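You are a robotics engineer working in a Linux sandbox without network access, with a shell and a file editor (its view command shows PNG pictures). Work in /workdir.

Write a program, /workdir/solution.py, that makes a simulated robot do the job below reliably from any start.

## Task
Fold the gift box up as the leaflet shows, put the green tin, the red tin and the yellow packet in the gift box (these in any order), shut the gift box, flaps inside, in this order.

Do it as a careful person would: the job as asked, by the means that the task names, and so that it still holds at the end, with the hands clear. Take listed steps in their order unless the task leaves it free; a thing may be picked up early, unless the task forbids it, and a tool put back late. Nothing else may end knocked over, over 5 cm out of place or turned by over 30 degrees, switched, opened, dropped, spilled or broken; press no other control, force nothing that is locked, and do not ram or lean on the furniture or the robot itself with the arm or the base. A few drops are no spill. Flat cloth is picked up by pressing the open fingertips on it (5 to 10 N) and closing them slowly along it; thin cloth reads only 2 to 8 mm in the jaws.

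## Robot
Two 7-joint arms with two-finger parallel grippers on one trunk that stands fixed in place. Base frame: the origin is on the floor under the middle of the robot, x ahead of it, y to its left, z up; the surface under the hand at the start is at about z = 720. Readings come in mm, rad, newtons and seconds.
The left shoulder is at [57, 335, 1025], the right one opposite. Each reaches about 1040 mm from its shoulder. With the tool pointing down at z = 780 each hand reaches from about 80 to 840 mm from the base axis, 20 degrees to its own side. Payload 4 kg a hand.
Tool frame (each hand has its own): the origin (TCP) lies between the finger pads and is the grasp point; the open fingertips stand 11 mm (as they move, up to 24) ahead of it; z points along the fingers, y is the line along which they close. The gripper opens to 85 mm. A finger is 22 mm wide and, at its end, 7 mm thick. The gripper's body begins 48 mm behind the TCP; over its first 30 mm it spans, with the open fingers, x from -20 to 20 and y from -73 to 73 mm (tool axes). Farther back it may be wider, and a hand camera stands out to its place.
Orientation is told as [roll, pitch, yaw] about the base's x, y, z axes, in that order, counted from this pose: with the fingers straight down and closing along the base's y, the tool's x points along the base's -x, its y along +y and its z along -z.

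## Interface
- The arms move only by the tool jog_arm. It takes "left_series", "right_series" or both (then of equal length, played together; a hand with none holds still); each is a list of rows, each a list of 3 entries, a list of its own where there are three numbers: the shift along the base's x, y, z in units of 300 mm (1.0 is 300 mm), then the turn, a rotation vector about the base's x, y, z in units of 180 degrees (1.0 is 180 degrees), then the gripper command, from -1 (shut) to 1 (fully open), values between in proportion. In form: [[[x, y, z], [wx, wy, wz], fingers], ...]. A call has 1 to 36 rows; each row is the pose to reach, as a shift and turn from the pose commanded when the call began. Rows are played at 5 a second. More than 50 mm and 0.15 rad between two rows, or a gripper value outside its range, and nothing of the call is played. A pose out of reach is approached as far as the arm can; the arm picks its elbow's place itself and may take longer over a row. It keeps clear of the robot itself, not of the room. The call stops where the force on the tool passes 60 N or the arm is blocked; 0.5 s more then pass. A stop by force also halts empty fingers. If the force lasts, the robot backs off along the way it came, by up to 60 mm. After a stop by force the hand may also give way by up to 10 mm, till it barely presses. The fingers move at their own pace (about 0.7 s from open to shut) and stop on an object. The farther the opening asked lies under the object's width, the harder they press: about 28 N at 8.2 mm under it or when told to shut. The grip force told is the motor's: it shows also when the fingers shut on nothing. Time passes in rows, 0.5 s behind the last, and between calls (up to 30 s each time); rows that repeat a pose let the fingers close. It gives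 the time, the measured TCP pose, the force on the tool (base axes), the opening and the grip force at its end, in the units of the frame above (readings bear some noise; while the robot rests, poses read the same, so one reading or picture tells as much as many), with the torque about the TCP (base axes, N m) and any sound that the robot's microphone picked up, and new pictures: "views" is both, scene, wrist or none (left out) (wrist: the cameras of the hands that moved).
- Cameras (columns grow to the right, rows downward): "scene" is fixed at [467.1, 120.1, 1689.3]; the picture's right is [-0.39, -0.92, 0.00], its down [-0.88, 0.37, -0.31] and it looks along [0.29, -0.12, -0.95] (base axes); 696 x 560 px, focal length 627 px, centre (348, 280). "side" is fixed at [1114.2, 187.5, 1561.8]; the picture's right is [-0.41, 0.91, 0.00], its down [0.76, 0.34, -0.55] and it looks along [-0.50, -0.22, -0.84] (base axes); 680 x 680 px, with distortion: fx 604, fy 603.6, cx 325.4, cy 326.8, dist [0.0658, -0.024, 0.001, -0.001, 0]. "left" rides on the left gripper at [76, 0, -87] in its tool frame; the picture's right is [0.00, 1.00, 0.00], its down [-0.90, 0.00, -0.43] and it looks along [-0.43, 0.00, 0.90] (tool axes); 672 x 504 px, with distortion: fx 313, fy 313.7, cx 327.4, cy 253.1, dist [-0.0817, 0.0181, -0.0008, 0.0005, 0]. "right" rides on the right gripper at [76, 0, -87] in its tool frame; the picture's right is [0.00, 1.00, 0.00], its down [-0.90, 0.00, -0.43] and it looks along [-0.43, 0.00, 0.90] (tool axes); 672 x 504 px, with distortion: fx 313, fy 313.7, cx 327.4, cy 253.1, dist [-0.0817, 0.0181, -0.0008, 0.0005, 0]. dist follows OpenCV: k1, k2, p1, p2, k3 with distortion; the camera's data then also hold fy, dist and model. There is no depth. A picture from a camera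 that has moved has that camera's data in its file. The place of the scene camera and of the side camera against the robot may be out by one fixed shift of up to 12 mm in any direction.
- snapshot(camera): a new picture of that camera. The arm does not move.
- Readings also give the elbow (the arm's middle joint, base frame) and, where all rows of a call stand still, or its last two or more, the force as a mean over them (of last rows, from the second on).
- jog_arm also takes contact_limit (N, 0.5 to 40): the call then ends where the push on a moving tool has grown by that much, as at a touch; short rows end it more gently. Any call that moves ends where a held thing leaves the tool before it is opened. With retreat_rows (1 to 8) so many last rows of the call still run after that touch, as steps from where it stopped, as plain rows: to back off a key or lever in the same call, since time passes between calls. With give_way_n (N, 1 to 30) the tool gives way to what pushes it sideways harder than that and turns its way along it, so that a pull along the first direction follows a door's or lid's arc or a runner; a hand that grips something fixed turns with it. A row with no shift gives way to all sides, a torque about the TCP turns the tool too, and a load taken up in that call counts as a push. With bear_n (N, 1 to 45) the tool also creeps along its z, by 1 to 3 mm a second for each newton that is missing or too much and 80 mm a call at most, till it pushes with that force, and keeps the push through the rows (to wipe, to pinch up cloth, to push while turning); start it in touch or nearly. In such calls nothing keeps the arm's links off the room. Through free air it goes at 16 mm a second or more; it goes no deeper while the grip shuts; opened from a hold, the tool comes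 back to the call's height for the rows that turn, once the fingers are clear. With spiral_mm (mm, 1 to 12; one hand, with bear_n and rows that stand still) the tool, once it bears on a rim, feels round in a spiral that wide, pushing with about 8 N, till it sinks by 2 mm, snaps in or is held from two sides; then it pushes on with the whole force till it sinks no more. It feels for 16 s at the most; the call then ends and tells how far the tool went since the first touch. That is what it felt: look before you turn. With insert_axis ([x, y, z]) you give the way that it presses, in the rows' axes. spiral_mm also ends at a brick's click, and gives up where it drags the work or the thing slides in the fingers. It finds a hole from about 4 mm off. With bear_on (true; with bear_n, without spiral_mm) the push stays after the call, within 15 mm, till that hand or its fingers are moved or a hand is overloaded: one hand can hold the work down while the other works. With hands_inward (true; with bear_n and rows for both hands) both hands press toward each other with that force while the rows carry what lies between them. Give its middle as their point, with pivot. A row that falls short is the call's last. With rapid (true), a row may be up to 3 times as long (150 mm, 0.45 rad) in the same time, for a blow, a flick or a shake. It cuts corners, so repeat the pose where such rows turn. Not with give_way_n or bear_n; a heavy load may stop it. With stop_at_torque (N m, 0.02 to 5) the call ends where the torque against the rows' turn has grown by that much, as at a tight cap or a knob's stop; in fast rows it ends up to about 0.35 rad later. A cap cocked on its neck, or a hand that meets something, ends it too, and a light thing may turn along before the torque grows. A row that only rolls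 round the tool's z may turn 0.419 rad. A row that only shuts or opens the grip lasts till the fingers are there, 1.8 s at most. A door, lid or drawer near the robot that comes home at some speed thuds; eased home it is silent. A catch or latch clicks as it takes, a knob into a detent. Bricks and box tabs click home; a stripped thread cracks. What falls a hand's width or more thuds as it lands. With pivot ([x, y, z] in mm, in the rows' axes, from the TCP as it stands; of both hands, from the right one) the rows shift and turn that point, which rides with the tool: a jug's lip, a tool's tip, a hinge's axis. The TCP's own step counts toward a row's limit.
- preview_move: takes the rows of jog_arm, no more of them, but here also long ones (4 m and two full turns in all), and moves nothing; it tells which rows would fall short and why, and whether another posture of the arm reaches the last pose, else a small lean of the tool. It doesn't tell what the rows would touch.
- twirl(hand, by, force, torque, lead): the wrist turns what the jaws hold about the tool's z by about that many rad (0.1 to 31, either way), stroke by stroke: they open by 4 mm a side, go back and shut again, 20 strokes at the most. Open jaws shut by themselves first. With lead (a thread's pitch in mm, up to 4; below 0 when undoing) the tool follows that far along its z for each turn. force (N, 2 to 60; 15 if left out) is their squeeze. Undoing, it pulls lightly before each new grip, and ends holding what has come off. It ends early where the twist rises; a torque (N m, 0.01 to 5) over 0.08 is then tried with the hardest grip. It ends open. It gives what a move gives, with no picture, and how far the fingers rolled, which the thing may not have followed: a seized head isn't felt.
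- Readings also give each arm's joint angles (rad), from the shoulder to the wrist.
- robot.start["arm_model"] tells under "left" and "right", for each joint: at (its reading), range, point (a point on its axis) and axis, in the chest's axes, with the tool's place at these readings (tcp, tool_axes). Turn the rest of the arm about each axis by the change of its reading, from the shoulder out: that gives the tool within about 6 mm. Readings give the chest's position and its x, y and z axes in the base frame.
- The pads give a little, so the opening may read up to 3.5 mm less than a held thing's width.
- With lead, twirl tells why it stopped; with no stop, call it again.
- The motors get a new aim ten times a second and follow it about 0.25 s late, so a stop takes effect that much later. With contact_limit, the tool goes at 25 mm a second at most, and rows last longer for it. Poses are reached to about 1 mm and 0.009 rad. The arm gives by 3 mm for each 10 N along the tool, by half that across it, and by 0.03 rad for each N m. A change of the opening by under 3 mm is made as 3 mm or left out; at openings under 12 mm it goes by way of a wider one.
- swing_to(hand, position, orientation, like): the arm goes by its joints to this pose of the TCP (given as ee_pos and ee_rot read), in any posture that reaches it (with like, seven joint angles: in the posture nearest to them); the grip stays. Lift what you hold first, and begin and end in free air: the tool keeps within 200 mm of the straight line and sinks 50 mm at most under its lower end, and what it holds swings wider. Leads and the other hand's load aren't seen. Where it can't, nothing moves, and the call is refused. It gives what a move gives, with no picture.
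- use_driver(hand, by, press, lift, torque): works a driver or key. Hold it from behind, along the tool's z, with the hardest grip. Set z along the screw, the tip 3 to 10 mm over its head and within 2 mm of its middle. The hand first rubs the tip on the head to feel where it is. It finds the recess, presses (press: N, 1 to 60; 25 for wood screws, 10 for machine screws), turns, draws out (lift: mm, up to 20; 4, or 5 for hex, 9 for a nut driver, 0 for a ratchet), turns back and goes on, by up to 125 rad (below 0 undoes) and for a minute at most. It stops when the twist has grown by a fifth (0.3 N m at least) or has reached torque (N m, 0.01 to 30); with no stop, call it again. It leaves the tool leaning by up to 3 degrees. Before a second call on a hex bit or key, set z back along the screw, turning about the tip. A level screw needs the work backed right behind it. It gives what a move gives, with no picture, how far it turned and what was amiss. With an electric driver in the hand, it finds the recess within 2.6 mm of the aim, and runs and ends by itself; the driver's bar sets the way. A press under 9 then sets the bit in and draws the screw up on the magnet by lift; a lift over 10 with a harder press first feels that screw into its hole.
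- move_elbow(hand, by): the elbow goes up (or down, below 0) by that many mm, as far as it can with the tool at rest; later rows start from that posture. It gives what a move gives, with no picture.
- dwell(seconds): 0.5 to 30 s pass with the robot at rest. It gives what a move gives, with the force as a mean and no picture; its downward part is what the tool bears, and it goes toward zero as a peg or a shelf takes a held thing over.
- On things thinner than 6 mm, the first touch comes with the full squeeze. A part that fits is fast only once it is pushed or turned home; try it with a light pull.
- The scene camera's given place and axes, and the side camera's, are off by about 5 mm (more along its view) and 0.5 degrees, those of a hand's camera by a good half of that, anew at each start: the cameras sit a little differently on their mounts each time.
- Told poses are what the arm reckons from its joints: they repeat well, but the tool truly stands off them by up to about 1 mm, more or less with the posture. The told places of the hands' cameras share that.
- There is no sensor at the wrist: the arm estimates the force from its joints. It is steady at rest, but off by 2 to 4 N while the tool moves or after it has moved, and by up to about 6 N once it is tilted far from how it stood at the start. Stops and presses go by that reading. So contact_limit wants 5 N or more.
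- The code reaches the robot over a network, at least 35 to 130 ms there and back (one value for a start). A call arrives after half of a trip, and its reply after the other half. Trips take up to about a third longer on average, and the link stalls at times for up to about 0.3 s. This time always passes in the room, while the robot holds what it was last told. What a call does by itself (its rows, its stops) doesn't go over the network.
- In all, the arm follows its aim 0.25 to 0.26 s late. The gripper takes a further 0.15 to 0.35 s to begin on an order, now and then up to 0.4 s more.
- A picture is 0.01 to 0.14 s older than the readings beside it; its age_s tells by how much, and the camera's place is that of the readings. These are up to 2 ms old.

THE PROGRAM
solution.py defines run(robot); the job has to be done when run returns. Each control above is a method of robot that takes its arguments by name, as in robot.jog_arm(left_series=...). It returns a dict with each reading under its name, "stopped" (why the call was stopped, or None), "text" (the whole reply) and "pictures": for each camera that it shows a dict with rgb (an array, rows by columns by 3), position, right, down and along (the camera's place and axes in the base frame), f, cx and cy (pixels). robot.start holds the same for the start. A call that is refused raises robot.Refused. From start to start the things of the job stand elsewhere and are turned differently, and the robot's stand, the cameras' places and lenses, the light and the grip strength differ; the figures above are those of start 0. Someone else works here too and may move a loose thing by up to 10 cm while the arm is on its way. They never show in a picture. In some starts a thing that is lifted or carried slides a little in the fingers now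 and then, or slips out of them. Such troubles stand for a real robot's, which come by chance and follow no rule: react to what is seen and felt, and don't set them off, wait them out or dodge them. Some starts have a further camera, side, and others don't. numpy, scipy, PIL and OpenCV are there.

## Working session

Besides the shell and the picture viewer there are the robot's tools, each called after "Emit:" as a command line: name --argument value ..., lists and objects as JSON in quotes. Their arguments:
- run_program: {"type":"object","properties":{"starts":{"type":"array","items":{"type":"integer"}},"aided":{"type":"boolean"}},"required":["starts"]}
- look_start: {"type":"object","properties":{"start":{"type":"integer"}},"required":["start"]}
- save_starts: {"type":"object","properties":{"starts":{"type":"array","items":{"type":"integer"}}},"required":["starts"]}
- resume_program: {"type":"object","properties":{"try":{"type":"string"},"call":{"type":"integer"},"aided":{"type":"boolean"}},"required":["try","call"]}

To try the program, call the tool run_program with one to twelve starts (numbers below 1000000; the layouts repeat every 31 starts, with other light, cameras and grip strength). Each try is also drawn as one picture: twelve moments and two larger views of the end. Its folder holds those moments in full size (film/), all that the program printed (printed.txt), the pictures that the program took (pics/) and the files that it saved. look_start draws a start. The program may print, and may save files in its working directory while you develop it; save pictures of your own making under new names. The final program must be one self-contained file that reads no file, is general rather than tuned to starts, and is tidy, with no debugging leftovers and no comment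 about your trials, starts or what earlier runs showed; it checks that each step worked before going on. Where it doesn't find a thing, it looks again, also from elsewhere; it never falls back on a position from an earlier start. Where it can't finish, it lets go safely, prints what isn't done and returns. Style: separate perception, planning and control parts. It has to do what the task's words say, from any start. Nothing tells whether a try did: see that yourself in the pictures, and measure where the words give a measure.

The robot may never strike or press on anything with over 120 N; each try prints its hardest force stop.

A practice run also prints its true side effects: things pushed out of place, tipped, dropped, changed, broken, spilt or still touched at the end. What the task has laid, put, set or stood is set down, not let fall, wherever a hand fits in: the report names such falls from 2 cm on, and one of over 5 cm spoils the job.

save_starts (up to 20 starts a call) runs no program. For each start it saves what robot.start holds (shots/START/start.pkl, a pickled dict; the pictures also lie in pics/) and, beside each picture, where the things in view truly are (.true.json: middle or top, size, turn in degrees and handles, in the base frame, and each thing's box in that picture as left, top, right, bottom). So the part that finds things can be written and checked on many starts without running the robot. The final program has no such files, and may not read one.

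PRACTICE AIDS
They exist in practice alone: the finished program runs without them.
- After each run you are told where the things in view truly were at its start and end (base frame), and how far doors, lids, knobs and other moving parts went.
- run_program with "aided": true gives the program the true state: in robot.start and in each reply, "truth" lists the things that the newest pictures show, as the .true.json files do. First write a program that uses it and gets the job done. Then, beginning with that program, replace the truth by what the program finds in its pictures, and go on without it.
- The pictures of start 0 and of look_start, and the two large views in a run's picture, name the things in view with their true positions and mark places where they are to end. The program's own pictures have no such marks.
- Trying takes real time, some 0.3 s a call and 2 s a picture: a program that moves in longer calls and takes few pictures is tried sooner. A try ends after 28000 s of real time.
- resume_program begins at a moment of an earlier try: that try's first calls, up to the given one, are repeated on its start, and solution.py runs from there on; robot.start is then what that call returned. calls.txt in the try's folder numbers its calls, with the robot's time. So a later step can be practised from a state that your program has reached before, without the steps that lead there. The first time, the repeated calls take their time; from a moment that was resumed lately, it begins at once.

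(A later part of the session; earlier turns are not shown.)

```bash
cd /workdir; ls; ls dev | head -100; wc -l final.py; grep -n "^class \|^def \|    def " final.py
```

```text
__pycache__
core.py
dev
final.py
pics
runs
shots
solution.py
start0
__pycache__
a.png
b.png
c.png
clear.py
core_053.py
core_054.py
data.py
ed.py
edge_stats.py
edges.json
ends.py
faults.py
final_057.py
final_060.py
final_061.py
final_062.py
full_aided.py
geo.py
harness.py
leaf.py
lib.py
p1.py
p2.py
p3.py
p4.py
p5.py
p6.py
p7.py
p8.py
q1.py
q2.py
rec.py
sheet.py
shut_test.py
sight_054.py
t1.py
t2.py
t3.py
t4.py
t5.py
t6.py
t7.py
t8.py
t9.py
t_gl.py
t_gl2.py
t_mem.py
t_mem2.py
t_moves.py
watch.py
2042 final.py
21:class Trouble(Exception):
25:def vec(*values):
29:def unit(v):
33:def sind(a):
37:def cosd(a):
41:def ramp(x, x0, x1):
45:def turn(axis, degrees):
51:def rotvec(matrix):
55:def wrap(degrees):
59:class Panel:
62:    def __init__(self, parent, hinge, out, outline):
70:    def mirrored(self, parent, su=1, sv=1):
75:def both_sides(half):
79:def make_panels():
105:class Box:
108:    def __init__(self, x, y, yaw, angles=None):
114:    def folded(self, angles):
117:    def placed(self, x, y, yaw):
120:    def near(self, place, distance, degrees):
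123:    def frame(self, name):
132:    def point(self, name, u, v, height=0.0):
136:    def crease(self, name):
141:    def way(self, u, v):
144:    def floor(self, u, v):
147:    def local(self, position):
150:    def holds(self, position):
155:class Item:
161:    def __init__(self, name, position, yaw):
167:    def reach(self, way):
173:    def gap(self, point):
185:def tip_ahead(width):
190:def balls(hand, hand_pose):
208:def joined(sets):
212:def measured_pose(reading, hand):
220:def rise(values, low, high):
224:def sample(image, pixels, outside=0.0):
234:class View:
237:    def __init__(self, name, picture, error, arms):
263:    def mount(self, error):
269:    def rays(self, pixels):
273:    def clear_of(self, arms):
281:    def project(self, points):
285:    def on_plane(self, pixels, height):
289:    def faces(self, points):
292:    def cover(self, solids):
299:    def across(self, points, tangents):
306:def total(image, mask):
310:def rim_of(outline, spacing=6.0):
322:class Figure:
325:    def __init__(self, box):
334:    def overlap(self, view):
338:    def in_sight(self, points, eye):
346:    def contrast(self, view, names):
358:class Outline:
361:    def __init__(self, figure, view, reach):
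372:        def along(steps):
387:    def misses(self, figure):
392:def robust_step(misses, values, spread, scale):
403:def settle(box, views, moving=(), reaches=(18, 10, 6, 6)):
408:    def changed(values):
412:    def misses(values):
423:def support(box, views, tolerance=3.5):
431:def calibrate(box, views):
437:    def changed(values):
443:    def misses(values):
455:def climb(score, start, steps, halvings):
469:def likely_places(box, views, around):
473:    def score(place):
484:def bent(box, angles):
498:def angles_of(name, step):
506:def borne_by(names):
512:def read_creases(box, views, names):
516:    def score(guess):
531:def facing(views, box):
536:def interpret(box, views, creases):
547:def table_edge(views):
559:def colour_of(view, name):
573:def patches_of(view, name):
584:def solid_of(item):
593:def find_item(name, box, views, edge):
610:    def score(values, height):
626:def arm_balls(reading):
638:class Eyes:
641:    def __init__(self, robot, hands):
646:    def views(self, lowest=150):
658:    def blank(self):
664:    def calibrate(self, rough, looks):
674:    def read_box(self, views, creases):
685:    def unmoved(self):
692:    def item(self, name, views=None):
706:def other(hand):
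710:def tool(camera_side, pitch=0.0):
717:def pose(tip, rot, width, local=(0.0, 0.0)):
722:def raised(hand_pose, height):
726:def shifted(poses, shift):
730:def stretch(hand, hand_pose):
735:def above(hand, hand_pose, height=TRAVEL):
744:def parked(hand, hand_pose):
748:def straight(start, goal, count):
755:class Arm:
760:    def __init__(self, start, hand):
769:    def forward(self, joints):
778:    def strain(self, joints):
782:    def solve(self, position, rot, joints, easing=34):
800:    def posture(self, position, rot):
806:def clearance(first, second):
811:def card_balls(box):
823:def room_for(body, worker, card):
829:class Holds:
832:    def __init__(self, hand, arm, spot):
843:    def best(self, worker, card):
855:def pushing_tip(origin, out, inward, length, rot, overlap):
863:class Drawing:
866:    def __init__(self, box, camera, lean):
870:    def at(self, shift, height=-1.2):
874:    def entry(self):
877:    def push(self, distance):
881:class Raising:
892:    def __init__(self, box, name, angle, offset=0.0, pitch=20.0, camera=1):
900:    def shape(self, angle):
903:    def free_edge(self):
907:    def found(self):
912:    def lever(self, spot):
916:    def at_edge(self, inward, height, yaw=8.0, roll=0.0):
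922:    def entry(self):
925:    def approach(self):
929:    def hand_over(self, inward):
934:    def retreat(self, inward):
937:    def first(self):
940:    def overlap(self, angle):
943:    def at(self, angle):
951:    def arc(self, start, end, step=5):
954:    def bend(self):
957:    def release(self):
961:    def outline(self):
965:    def shapes(self):
969:class Curling(Raising):
972:    def __init__(self, box, pitch, camera):
976:    def shape(self, angle):
979:    def free_edge(self):
982:    def overlap(self, angle):
986:class Lifting:
989:    def __init__(self, box, camera, lean):
994:    def shape(self, front, upright):
999:    def at(self, front, upright, width, depth=25.0):
1004:    def start(self):
1007:    def entry(self):
1010:    def bend(self):
1014:    def release(self):
1017:    def outline(self):
1020:    def shapes(self):
1024:class Tucking:
1030:    def __init__(self, box, name, camera, lean):
1038:    def place(self, out, inward, height, width):
1041:    def swung(self, angle, width=22.0):
1046:    def squeezed(self, angle, slack):
1053:    def entry(self):
1056:    def bend(self):
1061:    def release(self):
1065:    def outline(self):
1069:    def shapes(self):
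1073:class Rolling:
1084:    def __init__(self, box, lean):
1088:    def shape(self, front, roll):
1092:    def between(self, outer, inner, lean=0.0):
1098:    def on_front(self, front, height=33.0):
1101:    def scoop(self, outer, width=84.0):
1104:    def pinch(self, roll):
1110:    def astride(self, height, width, lean=None):
1116:    def pressed(self, height, width=0.0):
1120:    def low(self):
1123:    def entry(self):
1127:    def bend(self):
1134:    def lean_over(self):
1137:    def release(self):
1140:    def outline(self):
1143:    def shapes(self):
1147:def on_face(box, name, depth, rot, width):
1153:class Erecting:
1156:    def __init__(self, box):
1161:    def shape(self, back):
1165:    def at(self, back, gap=0.0):
1169:    def entry(self):
1172:    def bend(self):
1175:    def release(self):
1178:    def outline(self):
1181:    def shapes(self):
1185:class Shutting:
1190:    def __init__(self, box):
1194:    def shape(self, lid, flap=None):
1197:    def behind(self, upper, lower):
1204:    def under(self, back, depth, width, gap=0.0):
1210:    def astride(self, lid):
1217:    def on_wall(self):
1221:    def on_flap(self, lid, flap, gap=0.0):
1225:    def on_lid(self, lid, gap=0.0):
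1228:    def entry(self):
1231:    def bring_over(self):
1237:    def to_flap(self, now):
1243:    def tuck(self):
1247:    def off_flap(self):
1250:    def press_home(self):
1254:    def right_off(self):
1258:    def left_off(self):
1262:class Sliding:
1265:    def __init__(self, box, wall, goal, camera_side):
1271:    def pinch(self, box, width):
1276:    def entry(self):
1279:    def grasp(self):
1282:    def carry(self):
1285:    def release(self):
1294:class Carrying:
1299:    def __init__(self, item, box, spot, side, lean):
1305:    def at(self, part, height, slack):
1311:    def entry(self):
1314:    def grasp(self):
1317:    def carry(self):
1320:    def lower(self, part):
1323:    def release(self, part, height):
1326:    def outline(self):
1330:class Nudging:
1333:    def __init__(self, item, goal, side, lean):
1341:    def at(self, position, gap=0.0, height=0.0):
1344:    def entry(self):
1347:    def push(self):
1350:    def release(self):
1353:    def outline(self):
1357:def fits_inside(box, hand_pose):
1364:def fits_between(items, hand_pose):
1372:def moves_for(item, box, hand):
1391:def work_places(edge, items):
1400:def within_reach(hand, arm, poses):
1412:def easy_turn(hand, arm, hand_pose):
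1419:def viewpoint(hand, spot, camera_side):
1423:def viewpoints(box, side):
1430:def share_work(arms, plans, spots, tried):
1460:class Hands:
1463:    def __init__(self, robot):
1469:    def measured(self, hand):
1472:    def force(self, hand):
1475:    def opening(self, hand):
1478:    def call(self, control, **arguments):
1484:    def rows(self, hand, poses, step, spin):
1492:    def play(self, rows, **limits):
1510:    def move(self, paths, step=40.0, spin=0.13, may_stop=False, **limits):
1535:    def restore(self, hand, aim):
1541:    def near(self, hand, goal):
1545:    def feel_down(self, hand, goal):
1549:    def press(self, hand, goal, newtons, rest):
1561:    def wait(self, seconds):
1564:    def rise(self, hand):
1568:    def swing(self, hand, position, rot):
1578:    def straight_way(self, hand, goal):
1588:    def hover(self, hand, goal, height=TRAVEL):
1603:    def park(self, hand):
1613:    def withdraw(self, hand, wider):
1623:class Lookout:
1626:    def __init__(self, hands, eyes):
1631:    def box(self):
1634:    def look_from(self, poses):
1644:    def survey(self):
1655:    def expect(self, place):
1659:    def inspect(self, creases=()):
1671:    def confirm(self):
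1676:    def item(self, name, views=None):
1692:class Folder:
1695:    def __init__(self, hands, lookout):
1700:    def hold(self, hand, touch, newtons=34):
1709:    def let_go(self):
1718:    def back_off(self):
1727:    def come_down(self, hand, entry):
1733:    def pick_edge(self, hand, plan):
1754:    def choose(self, plans, spots):
1758:    def take_places(self, plans, spots):
1770:    def fold(self, plans, spots, seconds=12):
1779:    def draw_nearer(self, x):
1793:    def fold_side(self, name, nearest=None):
1795:        def plans(box):
1804:    def fold_ear(self, name):
1810:    def curl_front(self):
1814:    def lift_front(self):
1817:    def roll_front(self):
1833:    def fold_wing(self, name):
1838:    def fold_flap(self):
1842:    def erect_back(self):
1845:    def slide(self, hand, wall, goal, camera_side):
1856:    def shut(self):
1874:class Packer:
1879:    def __init__(self, hands, lookout):
1883:    def choose(self, item):
1898:    def packed(self, name):
1904:    def holding(self, item):
1907:    def set_down(self, plan, part):
1916:    def carry(self, plan):
1933:    def nudge(self, plan):
1937:    def checked(self, plan):
1944:    def advance(self, name):
1960:class Job:
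1963:    def __init__(self, robot):
1969:    def stages(self):
1973:    def achieve(self, what, action, done, creases=()):
1989:    def bend(self, name, least, action, *also):
1992:    def move_box(self, place, hand, wall, camera_side):
1997:    def fold_sides(self):
2006:    def fold_front(self):
2014:    def fold_lid(self):
2023:    def fill(self):
2027:    def shut(self):
2032:def run(robot):
```

```bash
cd /workdir; sed -n 1,705p final.py
```

```text
"""Fold a mailer box from its flat blank, fill it and shut it."""
import re
from itertools import chain, product

import cv2
import numpy as np
from scipy.spatial.distance import cdist
from scipy.spatial.transform import Rotation

# ----------------------------------------------------------------------------
# Geometry (mm, degrees)
# ----------------------------------------------------------------------------
X, Y, UP = np.eye(3)
TABLE = 720.0
BOARD = 6.0                             # the thickness of the board on which the items lie
HALF = 1.5                              # half the card's thickness
TOOL_DOWN = np.diag([-1.0, 1.0, -1.0])
HANDS = ("left", "right")


class Trouble(Exception):
    """A step that did not work."""


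def vec(*values):
    return np.array(values, float)


def unit(v):
    return v / np.linalg.norm(v)


def sind(a):
    return np.sin(np.radians(a))


def cosd(a):
    return np.cos(np.radians(a))


def ramp(x, x0, x1):
    return float(np.clip((x - x0) / (x1 - x0), 0.0, 1.0))


def turn(axis, degrees):
    x, y, z = axis
    k = np.array([[0, -z, y], [z, 0, -x], [-y, x, 0]])
    return np.eye(3) + sind(degrees) * k + (1 - cosd(degrees)) * k @ k


def rotvec(matrix):
    return Rotation.from_matrix(matrix).as_rotvec()


def wrap(degrees):
    return (degrees + 180.0) % 360.0 - 180.0


class Panel:
    """A stiff piece of the blank, drawn flat: u across, v from the front wall to the lid."""

    def __init__(self, parent, hinge, out, outline):
        self.parent = parent
        self.hinge = vec(*hinge, 0)
        self.out = vec(*out, 0)
        self.axis = np.cross(self.out, UP)
        self.outline = np.array([(u, v, 0) for u, v in outline], float)
        self.length = float(((self.outline - self.hinge) @ self.out).max())

    def mirrored(self, parent, su=1, sv=1):
        flip = vec(su, sv)
        return Panel(parent, self.hinge[:2] * flip, self.out[:2] * flip, self.outline[:, :2] * flip)


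def both_sides(half):
    return half + [(-u, v) for u, v in reversed(half)]


def make_panels():
    p = {
        "base": Panel(None, (0, 0), (0, 1), both_sides([(86.5, -76.5), (86.5, 76.5)])),
        "near side": Panel("base", (86.5, 0), (1, 0), [(86.5, -73.1), (139.8, -73.1), (139.8, 73.1), (86.5, 73.1)]),
        "near back ear": Panel("near side", (114, 73.1), (0, 1),
                               [(89.8, 73.1), (138, 73.1), (138, 112), (128, 132), (89.8, 132)]),
        "front": Panel("base", (0, -76.5), (0, -1), both_sides([(88, -76.5), (88, -129.7)])),
        "top": Panel("front", (0, -129.7), (0, -1), both_sides([(85, -129.7), (85, -136.3)])),
        "inner": Panel("top", (0, -136.3), (0, -1), both_sides(
            [(85, -136.3), (82.5, -186), (68, -186), (65, -189.2), (35, -189.2), (32, -186)])),
        "back": Panel("base", (0, 76.5), (0, 1), both_sides([(86.5, 76.5), (86.5, 129.5)])),
        "lid": Panel("back", (0, 129.5), (0, 1), both_sides([(82, 129.5), (82, 272.6)])),
        "flap": Panel("lid", (0, 272.6), (0, 1), both_sides([(78, 272.6), (66, 317)])),
        "near wing": Panel("lid", (82, 216), (1, 0),
                           [(82, 134.5), (100, 142), (112, 156), (126, 184), (126, 249), (82, 266)]),
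    }
    p["near front ear"] = p["near back ear"].mirrored("near side", sv=-1)
    for name in [n for n in p if n.startswith("near")]:
        p[name.replace("near", "far")] = p[name].mirrored(p[name].parent.replace("near", "far"), su=-1)
    return p


PANELS = make_panels()
TAB = 3.2                               # how far the inner wall's tabs stand out


class Box:
    """The box's place on the table and the angle of every crease."""

    def __init__(self, x, y, yaw, angles=None):
        self.x, self.y, self.yaw = float(x), float(y), float(yaw)
        self.angles = dict.fromkeys(PANELS, 0.0)
        self.angles.update(angles or {})
        self.frames = {"base": (turn(UP, self.yaw), vec(self.x, self.y, TABLE + HALF))}

    def folded(self, angles):
        return Box(self.x, self.y, self.yaw, {**self.angles, **angles})

    def placed(self, x, y, yaw):
        return Box(x, y, yaw, self.angles)

    def near(self, place, distance, degrees):
        return np.hypot(self.x - place.x, self.y - place.y) < distance and abs(wrap(self.yaw - place.yaw)) < degrees

    def frame(self, name):
        """Rotation and offset that take a panel's flat drawing to the base frame."""
        if name not in self.frames:
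            panel = PANELS[name]
            rot, off = self.frame(panel.parent)
            fold = turn(panel.axis, self.angles[name])
            self.frames[name] = rot @ fold, off + rot @ (panel.hinge - fold @ panel.hinge)
        return self.frames[name]

    def point(self, name, u, v, height=0.0):
        rot, off = self.frame(name)
        return rot @ vec(u, v, height) + off

    def crease(self, name):
        """Middle of a panel's crease, the way from it to the free edge, and the inner face's normal."""
        rot, off = self.frame(name)
        return rot @ PANELS[name].hinge + off, rot @ PANELS[name].out, rot[:, 2]

    def way(self, u, v):
        return turn(UP, self.yaw) @ vec(u, v, 0)

    def floor(self, u, v):
        return self.point("base", u, v, HALF)

    def local(self, position):
        return (position - self.floor(0, 0)) @ turn(UP, self.yaw)

    def holds(self, position):
        u, v, _ = self.local(position)
        return abs(u) < 86 and abs(v) < 76


class Item:
    """A tin or the packet: the middle of its underside, and the way of its long side."""

    HEIGHT = 18.0
    SIZES = {"green tin": (56.0, 56.0), "red tin": (56.0, 56.0), "yellow packet": (78.0, 54.0)}

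    def __init__(self, name, position, yaw):
        self.name, self.position, self.yaw = name, position, yaw
        self.length, self.width = self.SIZES[name]
        self.round = self.length == self.width
        self.long = turn(UP, yaw) @ X

    def reach(self, way):
        """How far it extends from its middle along a level direction."""
        if self.round:
            return self.width / 2
        return (self.length * abs(self.long @ way) + self.width * np.linalg.norm(np.cross(self.long, way))) / 2

    def gap(self, point):
        """How far a point lies beside it."""
        along, across, _ = abs((point - self.position) @ turn(UP, self.yaw))
        return (np.hypot(along, across) - self.width / 2 if self.round
                else max(along - self.length / 2, across - self.width / 2))


WRIST = 310.0                           # from the TCP back to the wrist's centre
UPPER_ARM, FOREARM = 421.0, 314.0
SHOULDER = {"left": vec(57, 335, 1025), "right": vec(57, -335, 1025)}


def tip_ahead(width):
    """How far the fingertips stand ahead of the TCP."""
    return -32.85 + np.sqrt(3266 - (width / 2 - 5.8) ** 2)


def balls(hand, hand_pose):
    """Centres and radii of balls that stand for a hand and its forearm; the first four are the fingers."""
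    position, rot, width = hand_pose
    tip, gap = tip_ahead(width), width / 2
    paired = [(0, gap + 3, tip - 11, 12), (0, gap + 6, tip - 28, 13), (0, gap + 12, tip - 45, 18),
              (0, 42 + gap / 4, -62, 23), (78, 24, -100, 26)]
    local = np.array([(x, s * y, z, r) for x, y, z, r in paired for s in (1, -1)]
                     + [(0, 0, -75, 34), (-8, 0, -120, 50)] + [(0, 0, -z, 47) for z in (170, 215, 260, WRIST)])
    centres = local[:, :3] @ rot.T + position
    wrist, shoulder = centres[-1], SHOULDER[hand]
    span = min(np.linalg.norm(wrist - shoulder), UPPER_ARM + FOREARM - 1)
    ahead = unit(wrist - shoulder)
    run = (span ** 2 + UPPER_ARM ** 2 - FOREARM ** 2) / (2 * span)
    bend = turn(ahead, -33 * np.sign(shoulder[1])) @ unit(UP - ahead[2] * ahead)
    elbow = shoulder + run * ahead + np.sqrt(UPPER_ARM ** 2 - run ** 2) * bend
    return np.vstack([centres, np.linspace(wrist, elbow, 7)[1:]]), np.r_[local[:, 3], [47] * 6]


def joined(sets):
    return np.vstack([s[0] for s in sets]), np.concatenate([s[1] for s in sets])


def measured_pose(reading, hand):
    rot = Rotation.from_euler("xyz", reading[hand + "_ee_rot"]).as_matrix() @ TOOL_DOWN
    return vec(*reading[hand + "_ee_pos"]), rot


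# ----------------------------------------------------------------------------
# Perception
# ----------------------------------------------------------------------------
def rise(values, low, high):
    return np.clip((values - low) / (high - low), 0, 1)


def sample(image, pixels, outside=0.0):
    """An image's values at an array of pixel positions."""
    flat = np.clip(pixels.reshape(1, -1, 2), -9, 9999).astype(np.float32)
    if not flat.size:
        return np.zeros(pixels.shape[:-1])
    parts = [cv2.remap(image, part, None, cv2.INTER_LINEAR, borderValue=outside)
             for part in np.array_split(flat, flat.shape[1] // 30000 + 1, axis=1)]
    return np.hstack(parts).reshape(pixels.shape[:-1])


class View:
    """One picture without its distortion and colour cast, and the part of it that the arms leave free."""

    def __init__(self, name, picture, error, arms):
        self.name = name
        self.focal = vec(picture["f"], picture.get("fy", picture["f"]))
        self.centre = vec(picture["cx"], picture["cy"])
        self.told = vec(*picture["position"]), np.array([picture[axis] for axis in ("right", "down", "along")], float)
        self.mount(error)
        rgb = np.asarray(picture["rgb"], np.float32)
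        self.size = rgb.shape[:2]
        if "dist" in picture:
            matrix = np.vstack([np.column_stack([np.diag(self.focal), self.centre]), UP])
            maps = cv2.initUndistortRectifyMap(matrix, vec(*picture["dist"]), None, matrix,
                                               self.size[::-1], cv2.CV_32FC1)
            rgb = cv2.remap(rgb, *maps, cv2.INTER_LINEAR, borderMode=cv2.BORDER_REPLICATE)
        red, green, blue = np.log(cv2.GaussianBlur(rgb, (0, 0), 0.7) + 8).transpose(2, 0, 1)
        self.light = (red + green + blue) / 3
        warm, tint = red - blue, green - (red + blue) / 2
        self.unclipped, self.tinged = rgb.max(axis=2) < 245, green - blue > 0.06
        grey = (abs(warm) < 0.25) & (abs(tint) < 0.12) & (self.light > 4.2) & self.unclipped
        self.warm, self.tint = (c - (np.median(c[grey]) if grey.any() else 0) for c in (warm, tint))
        smooth = cv2.GaussianBlur(self.tint, (0, 0), 1.5)
        vivid = rise(abs(smooth), 0.11, 0.16)
        self.card = rise(self.warm, 0.04, 0.36) * rise(smooth, -0.03, -0.005) * (1 - vivid)
        self.free = self.clear_of(arms)
        self.plain = self.free * (1 - vivid)
        self.evidence = rise(self.card, 0.5, 0.8) - rise(self.card, 0.5, 0.2) * self.plain

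    def mount(self, error):
        """Corrects the camera's told place by a shift and a turn in its own axes."""
        position, axes = self.told
        self.position = position + error[:3] @ axes
        self.axes = Rotation.from_rotvec(error[3:], degrees=True).as_matrix() @ axes

    def rays(self, pixels):
        return np.concatenate([(pixels - self.centre) / self.focal,
                               np.ones((*pixels.shape[:-1], 1))], axis=-1) @ self.axes

    def clear_of(self, arms):
        rays = self.rays(np.dstack(np.meshgrid(np.arange(2, self.size[1], 4), np.arange(2, self.size[0], 4))))
        offsets = arms[0] - self.position
        tangent = (offsets ** 2).sum(axis=1) - arms[1] ** 2
        ahead = rays / np.linalg.norm(rays, axis=-1, keepdims=True) @ offsets[tangent > 0].T
        free = (ahead < np.sqrt(tangent[tangent > 0])).all(axis=-1)
        return cv2.resize(free.astype(np.float32), self.size[::-1])

    def project(self, points):
        local = (points - self.position) @ self.axes.T
        return local[..., :2] / np.maximum(local[..., 2:], 1) * self.focal + self.centre

    def on_plane(self, pixels, height):
        rays = self.rays(pixels)
        return self.position + rays * (height - self.position[2]) / np.minimum(rays[..., 2:], -1e-3)

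    def faces(self, points):
        return ((points - self.position) @ self.axes[2]).min() > 40

    def cover(self, solids):
        """The pixels covered by convex solids, each given by its corners."""
        mask = np.zeros(self.size, np.uint8)
        for corners in solids:
            cv2.fillConvexPoly(mask, cv2.convexHull(np.round(8 * self.project(corners)).astype(np.int32)), 1, shift=3)
        return mask

    def across(self, points, tangents):
        """Where points of an edge lie in the picture, and the edge's normal there."""
        pixels = self.project(points)
        step = self.project(points + tangents) - pixels
        return pixels, step[:, ::-1] * vec(1, -1) / (np.linalg.norm(step, axis=1, keepdims=True) + 1e-6)


def total(image, mask):
    return cv2.mean(image, mask)[0] * cv2.countNonZero(mask)


def rim_of(outline, spacing=6.0):
    """Evenly spread points of an outline, each with its tangent."""
    return np.array([(a + part * (b - a), unit(b - a)) for a, b in zip(outline, np.roll(outline, 1, axis=0))
                     for count in [int(np.linalg.norm(b - a) / spacing)]
                     for part in (np.arange(count) + 0.5) / max(count, 1)])


RIMS = {name: rim_of(panel.outline) for name, panel in PANELS.items()}
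RIM_PANEL = np.concatenate([[name] * len(rim) for name, rim in RIMS.items()])
BOUNDS = np.array([(p.outline.min(axis=0)[:2], p.outline.max(axis=0)[:2]) for p in PANELS.values()])


class Figure:
    """A guess of the box, to be compared with pictures."""

    def __init__(self, box):
        frames = [box.frame(name) for name in PANELS]
        self.rots, self.offs = (np.array(part) for part in zip(*frames))
        self.points = np.vstack([rim[:, 0] @ rot.T + off for rim, (rot, off) in zip(RIMS.values(), frames)])
        self.tangents = np.vstack([rim[:, 1] @ rot.T for rim, (rot, _) in zip(RIMS.values(), frames)])
        self.normals = np.repeat(self.rots[:, :, 2], [len(rim) for rim in RIMS.values()], axis=0)
        self.solids = [np.vstack([panel.outline - HALF * UP, panel.outline + HALF * UP]) @ rot.T + off
                       for panel, (rot, off) in zip(PANELS.values(), frames)]

    def overlap(self, view):
        """How much card there is where the guess has it, less how much of anything else, in pixels."""
        return total(view.evidence, view.cover(self.solids))

    def in_sight(self, points, eye):
        eye = np.einsum("kji,kj->ki", self.rots, eye - self.offs)
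        local = np.einsum("kji,nkj->nki", self.rots, points[:, None] - self.offs)
        part = local[..., 2:] / (local[..., 2:] - eye[:, 2:] + 1e-9)
        hit = (local + part * (eye - local))[..., :2]
        return ~((part > 0) & (part < 1) & (abs(local[..., 2:]) > 1)
                 & (hit > BOUNDS[:, 0]) & (hit < BOUNDS[:, 1])).all(axis=2).any(axis=1)

    def contrast(self, view, names):
        """How well the picture bears out the edges of some panels, also where card lies behind them."""
        chosen = np.flatnonzero(np.isin(RIM_PANEL, names))
< truncated lines 349-381 >
...rop = (card[:, :-6] - card[:, 6:]) * sample(view.plain, probes)[:, 6:]
        best = (drop - 0.2 * abs(steps[3:-3]) / reach).argmax(axis=1)
        weights = np.maximum(drop - 0.2, 0) * (abs(np.arange(drop.shape[1]) - best[:, None]) <= 4)
        self.found = drop.max(axis=1) > 0.4
        self.targets = (pixels[keep] * self.normals).sum(axis=1) + weights @ steps[3:-3] / (weights.sum(axis=1) + 1e-9)

    def misses(self, figure):
        pixels = self.view.project(figure.points[self.index] + self.face * figure.normals[self.index])
        return self.scale * ((pixels * self.normals).sum(axis=1) - self.targets)[self.found]


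def robust_step(misses, values, spread, scale):
    """One step of a fit that ignores stray misses. The values are expected within their spread of zero."""
    now = misses(values)
    slopes = np.column_stack([(misses(values + 0.05 * step) - now) / 0.05 for step in np.eye(len(values))])
    change = np.zeros(len(values))
    for _ in range(4):
        weighted = slopes.T / (1 + ((now + slopes @ change) / scale) ** 2) / 10
        change = np.linalg.solve(weighted @ slopes + np.diag(spread ** -2.0), -weighted @ now - values / spread ** 2)
    return values + change


def settle(box, views, moving=(), reaches=(18, 10, 6, 6)):
    """Fits the box's place and its raised creases to the card's silhouette."""
    names = [name for name in PANELS if name != "inner" and (name in moving or abs(box.angles[name]) > 4)]
    spread = vec(30, 30, 10, *[8 if name in moving else 4 for name in names])

    def changed(values):
        return Box(box.x + values[0], box.y + values[1], box.yaw + values[2],
                   {**box.angles, **{name: box.angles[name] + value for name, value in zip(names, values[3:])}})

    def misses(values):
        figure = Figure(changed(values))
        return np.concatenate([outline.misses(figure) for outline in outlines])

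    values = np.zeros(len(spread))
    for reach in reaches:
        outlines = [Outline(Figure(changed(values)), view, reach) for view in views]
        values = robust_step(misses, values, spread, reach / 2.5)
    return changed(values)


def support(box, views, tolerance=3.5):
    """The share of the guessed silhouette that is seen where it should be, and the number of points in sight."""
    figure = Figure(box)
    outlines = [Outline(figure, view, 2 * tolerance) for view in views]
    count = sum(len(outline.found) for outline in outlines)
    return sum((abs(outline.misses(figure)) < tolerance).sum() for outline in outlines) / (count + 10), count


def calibrate(box, views):
    """Finds the cameras' mounting errors and the blank's place from pictures of the flat blank."""
    cameras = sorted({view.name for view in views})
    spread = vec(30, 30, 10, *[s for name in cameras for s in
                               ([3, 3, 4, 0.25, 0.25, 0.25] if name in HANDS else [7, 7, 9, 0.4, 0.4, 0.4])])

    def changed(values):
        errors = dict(zip(cameras, values[3:].reshape(-1, 6)))
        for view in views:
            view.mount(errors[view.name])
        return box.placed(box.x + values[0], box.y + values[1], box.yaw + values[2]), errors

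    def misses(values):
        figure = Figure(changed(values)[0])
        return np.concatenate([outline.misses(figure) for outline in outlines])

    values = np.zeros(len(spread))
    for reach in (30, 24, 16, 10, 8, 8):
        figure = Figure(changed(values)[0])
        outlines = [Outline(figure, view, reach) for view in views]
        values = robust_step(misses, values, spread, reach / 2.5)
    return changed(values)


def climb(score, start, steps, halvings):
    """Goes uphill from start, one value at a time, in ever shorter steps."""
    best, steps = (score(start), start), np.diag(steps)
    for _ in range(halvings + 1):
        for _ in range(8):
            before = best
            for step in (*steps, *-steps):
                best = max(best, (score(best[1] + step), best[1] + step), key=lambda option: option[0])
            if best is before:
                break
        steps = steps / 2
    return best


def likely_places(box, views, around):
    """Where a box of this shape might stand: near its last place, or else anywhere within reach."""
    solids = Figure(box.placed(0, 0, 0)).solids

    def score(place):
        moved = [solid @ turn(UP, place[2]).T + vec(*place[:2], 0) for solid in solids]
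        return sum(total(view.evidence, view.cover(moved)) for view in views if view.faces(np.vstack(moved)))

    starts = [vec(box.x, box.y, box.yaw)]
    if not around:
        starts = sorted((vec(*p) for p in product(range(440, 800, 70), range(-380, 180, 70), range(0, 360, 30))),
                        key=score)[-5:]
    return [box.placed(*climb(score, start, vec(24, 24, 8), 2)[1]) for start in starts]


def bent(box, angles):
    """The box with some creases set.

    The top strip is too narrow to be seen, so its angle stands for the sum of its two creases.
    The front wall springs back unless the inner wall is rolled in and holds it upright.
    """
    if "top" in angles or "front" in angles:
        roll = angles.get("top", box.angles["top"] + box.angles["inner"])
        roll = 180 if angles.get("front", box.angles["front"]) > 75 else roll
        top = np.interp(roll, (0, 70, 120, 180), (0, 62, 62, 90))
        angles = {**angles, "top": top, "inner": roll - top}
    return box.folded(angles)


def angles_of(name, step):
    """The angles in which a crease may come to rest."""
    if name == "front":
        return np.r_[0:61:step, 90]
    low, high = {"ear": (-45, 105), "top": (0, 180), "wing": (0, 120), "flap": (0, 105)}.get(name.split()[-1], (0, 95))
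    return np.arange(low, high + 1, step)


def borne_by(names):
    """These panels and all that hang on them."""
    more = [name for name, panel in PANELS.items() if panel.parent in names and name not in names]
    return borne_by([*names, *more]) if more else list(names)


def read_creases(box, views, names):
    """Searches some creases over their whole range. Also returns the lead of the first one's angle over far ones."""
    panels = borne_by(names)

    def score(guess):
        figure = Figure(guess)
        return sum(figure.overlap(view) + 8 * figure.contrast(view, panels) for view in views)

    if len(names) > 1:
        box = max((bent(box, dict(zip(names, pair)))
                   for pair in product(angles_of(names[0], 15), angles_of(names[1], 15))), key=score)
    for name in reversed(names):
        angles = angles_of(name, 5)
        scores = np.array([score(bent(box, {name: angle})) for angle in angles])
        best = angles[scores.argmax()]
        box, lead = bent(box, {name: best}), scores.max() - scores[abs(angles - best) > 25].max()
    return box, lead


def facing(views, box):
    points = Figure(box).points
    return [view for view in views if view.faces(points)]


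def interpret(box, views, creases):
    """The fit from one first guess, as (share of its silhouette that is borne out, whether it is sure, box)."""
    views, lead = facing(views, box), np.inf
    box = settle(box, views)
    if creases:
        box, lead = read_creases(box, views, creases)
        box = settle(box, views, creases, (10, 6, 6))
    share, count = support(box, views)
    return share, share > 0.6 and count > 100 and lead > 300, box


def table_edge(views):
    """The x of the table's near edge, where the dark floor gives way to the light top."""
    xs = np.arange(260, 600, 2.0)
    points = np.array([[(x, y, TABLE) for x in xs] for y in range(-500, 200, 6)])
    steps = 0
    for view in views:
        pixels = view.project(points)
        light, free = sample(view.light, pixels), sample(view.free, pixels) > 0.99
        steps += (np.clip(light[:, 4:] - light[:, :-4], -0.6, 0.6) * (free[:, 4:] & free[:, :-4])).sum(axis=0)
    return xs[2:-2][np.convolve(steps, np.ones(3), "same").argmax()]


def colour_of(view, name):
    """The pixels that clearly have an item's colour, and all that may be part of it. Glare bleaches the packet."""
    warm, tint = view.warm, view.tint
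    green = tint - 0.6 * np.maximum(warm - 0.1, 0) > 0.16
    if name == "green tin":
        return green, green
    if name == "red tin":
        red = (tint < -0.165) & (warm > 0.32)
        return red, red
    yellow = ((tint > 0.18 * warm) & (warm > tint + 0.05)
              & (cv2.dilate(np.uint8(green & (warm < tint)), np.ones((7, 7))) == 0))
    return yellow & (tint > 0.14), yellow & (tint + warm / 2 > 0.09) & view.tinged


def patches_of(view, name):
    """Convex outlines of the patches that have an item's colour."""
    clear, likely = (np.uint8(mask) for mask in colour_of(view, name))
    likely = cv2.morphologyEx(cv2.morphologyEx(likely, cv2.MORPH_OPEN, np.ones((3, 3))),
                              cv2.MORPH_CLOSE, np.ones((5, 5)))
    for contour in cv2.findContours(likely, cv2.RETR_EXTERNAL, cv2.CHAIN_APPROX_SIMPLE)[0]:
        x, y, width, height = cv2.boundingRect(contour)
        if clear[y:y + height, x:x + width].mean() > 0.03:
            yield cv2.convexHull(contour)[:, 0]


def solid_of(item):
    if item.round:
        rim = item.width / 2 * np.array([(cosd(a), sind(a), 0) for a in range(0, 360, 18)])
    else:
        rim = (np.array(list(product((-0.5, 0.5), (-0.5, 0.5), (0,)))) * vec(item.length, item.width, 0)
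               @ turn(UP, item.yaw).T)
    return item.position + np.vstack([rim, rim + item.HEIGHT * UP])


def find_item(name, box, views, edge):
    """Fits an item to the patches of its colour. Returns None if it is not clearly seen."""
    figure = Figure(box)
    walls = [solid for solid, rot in zip(figure.solids, figure.rots) if rot[2, 2] < 0.95]
    evidence, starts = [], []
    for view in views:
        patches = np.zeros(view.size, np.uint8)
        for patch in patches_of(view, name):
            rim = view.on_plane(patch, TABLE + 22)
            share = cv2.contourArea(rim[:, :2].astype(np.float32)) / np.prod(Item.SIZES[name])
            middle = (rim.min(axis=0) + rim.max(axis=0)) / 2
            if 0.15 < share < 2.2 and edge < middle[0] < 1050 and abs(middle[1]) < 600:
                cv2.fillConvexPoly(patches, patch, 1)
                starts.append(middle)
        hidden = view.cover(walls) if view.faces(figure.points) else 0
        evidence.append((patches - (1.0 - patches) * view.free * view.unclipped * (1 - hidden)).astype(np.float32))

    def score(values, height):
        solid = solid_of(Item(name, vec(*values[:2], height), values[2]))
        return sum(total(image, view.cover([solid])) for view, image in zip(views, evidence) if view.faces(solid))

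    if not starts:
        return None
    start = max((vec(*middle[:2], yaw) for middle in starts for yaw in range(0, 180, 15)),
                key=lambda v: score(v, TABLE + 4))
    height = TABLE + (2 * HALF if box.holds(vec(*start[:2], TABLE)) else BOARD)
    shown, values = climb(lambda v: score(v, height), start, vec(4, 4, 6), 3)
    item = Item(name, vec(*values[:2], height), values[2])
    solid = solid_of(item)
    areas = [total(abs(image), view.cover([solid])) for view, image in zip(views, evidence) if view.faces(solid)]
    return item if shown > 300 and shown > 0.5 * sum(areas) else None


def arm_balls(reading):
    """Balls that cover both arms as they stand."""
    sets = []
    for hand in HANDS:
        hand_pose = (*measured_pose(reading, hand), reading[hand + "_width"])
        centres, radii = (part[:-6] for part in balls(hand, hand_pose))
        elbow = vec(*reading[hand + "_elbow"])
        links = np.vstack([np.linspace(centres[-1], elbow, 8), np.linspace(elbow, SHOULDER[hand], 10)])
        sets += [(centres, radii + 6), (links, np.full(len(links), 58))]
    return joined(sets)


class Eyes:
    """Takes pictures, and keeps what is known of the box from one look to the next."""

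    def __init__(self, robot, hands):
        self.robot, self.hands = robot, hands
        self.errors = {name: np.zeros(6) for name in robot.start["pictures"]}
        self.known = self.edge = self.seen_at = self.pictures = None

    def views(self, lowest=150):
        """The views from where the hands now stand. A hand too low over the table gives none."""
        reading = self.hands.reading
        if self.seen_at is not reading:
            arms = arm_balls(reading)
            cameras = [name for name in self.errors
                       if name not in HANDS or reading[name + "_ee_pos"][2] > TABLE + lowest]
            self.pictures = [View(name, self.robot.snapshot(camera=name)["pictures"][name], self.errors[name], arms)
                             for name in cameras]
            self.seen_at = reading
        return self.pictures

    def blank(self):
        """A rough place of the flat blank."""
        views = self.views()
        options = [settle(box, facing(views, box)) for box in likely_places(Box(0, 0, 0), views, False)]
        return max(options, key=lambda box: support(box, facing(views, box), 8.0)[0])

    def calibrate(self, rough, looks):
        """Learns the cameras' errors and the table's edge from looks at the flat blank. Returns whether they agree."""
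        looks = [facing(views, rough) for views in looks]
        box, errors = calibrate(rough, sum(looks, []))
        if min(support(box, views)[0] for views in looks) < 0.75:
            return False
        self.known, self.edge = box, table_edge(sum(looks, []))
        self.errors.update(errors)
        return True

    def read_box(self, views, creases):
        """Brings the known box up to date, and returns whether that is sure. The creases named may have changed."""
        best = interpret(self.known, views, creases)
        for around in (True, False):
            if best[0] < 0.75:
                starts = likely_places(best[2], views, around)
                best = max([best] + [interpret(start, views, creases) for start in starts], key=lambda fit: fit[0])
        if best[0] > 0.55:
            self.known = best[2]
        return best[1]

    def unmoved(self):
        """Whether the box still stands where it was, as far as the arms let it be seen."""
        views = facing(self.views(), self.known)
        box = settle(self.known, views)
        share, count = support(box, views)
        return count < 60 or share > 0.5 and box.near(self.known, 9, 4)

    def item(self, name, views=None):
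        return find_item(name, self.known, views or self.views(50), self.edge)


# ----------------------------------------------------------------------------
# Planning: the gripper and the arms
# ----------------------------------------------------------------------------
TRAVEL = TABLE + 190
OVERVIEW = TABLE + 260
PAD = 11.0                              # half a finger's width
REACH = 705.0                           # from the shoulder to the wrist, with some bend left in the elbow
PARKED = {"left": vec(380, 360, OVERVIEW), "right": vec(380, -560, OVERVIEW)}
```

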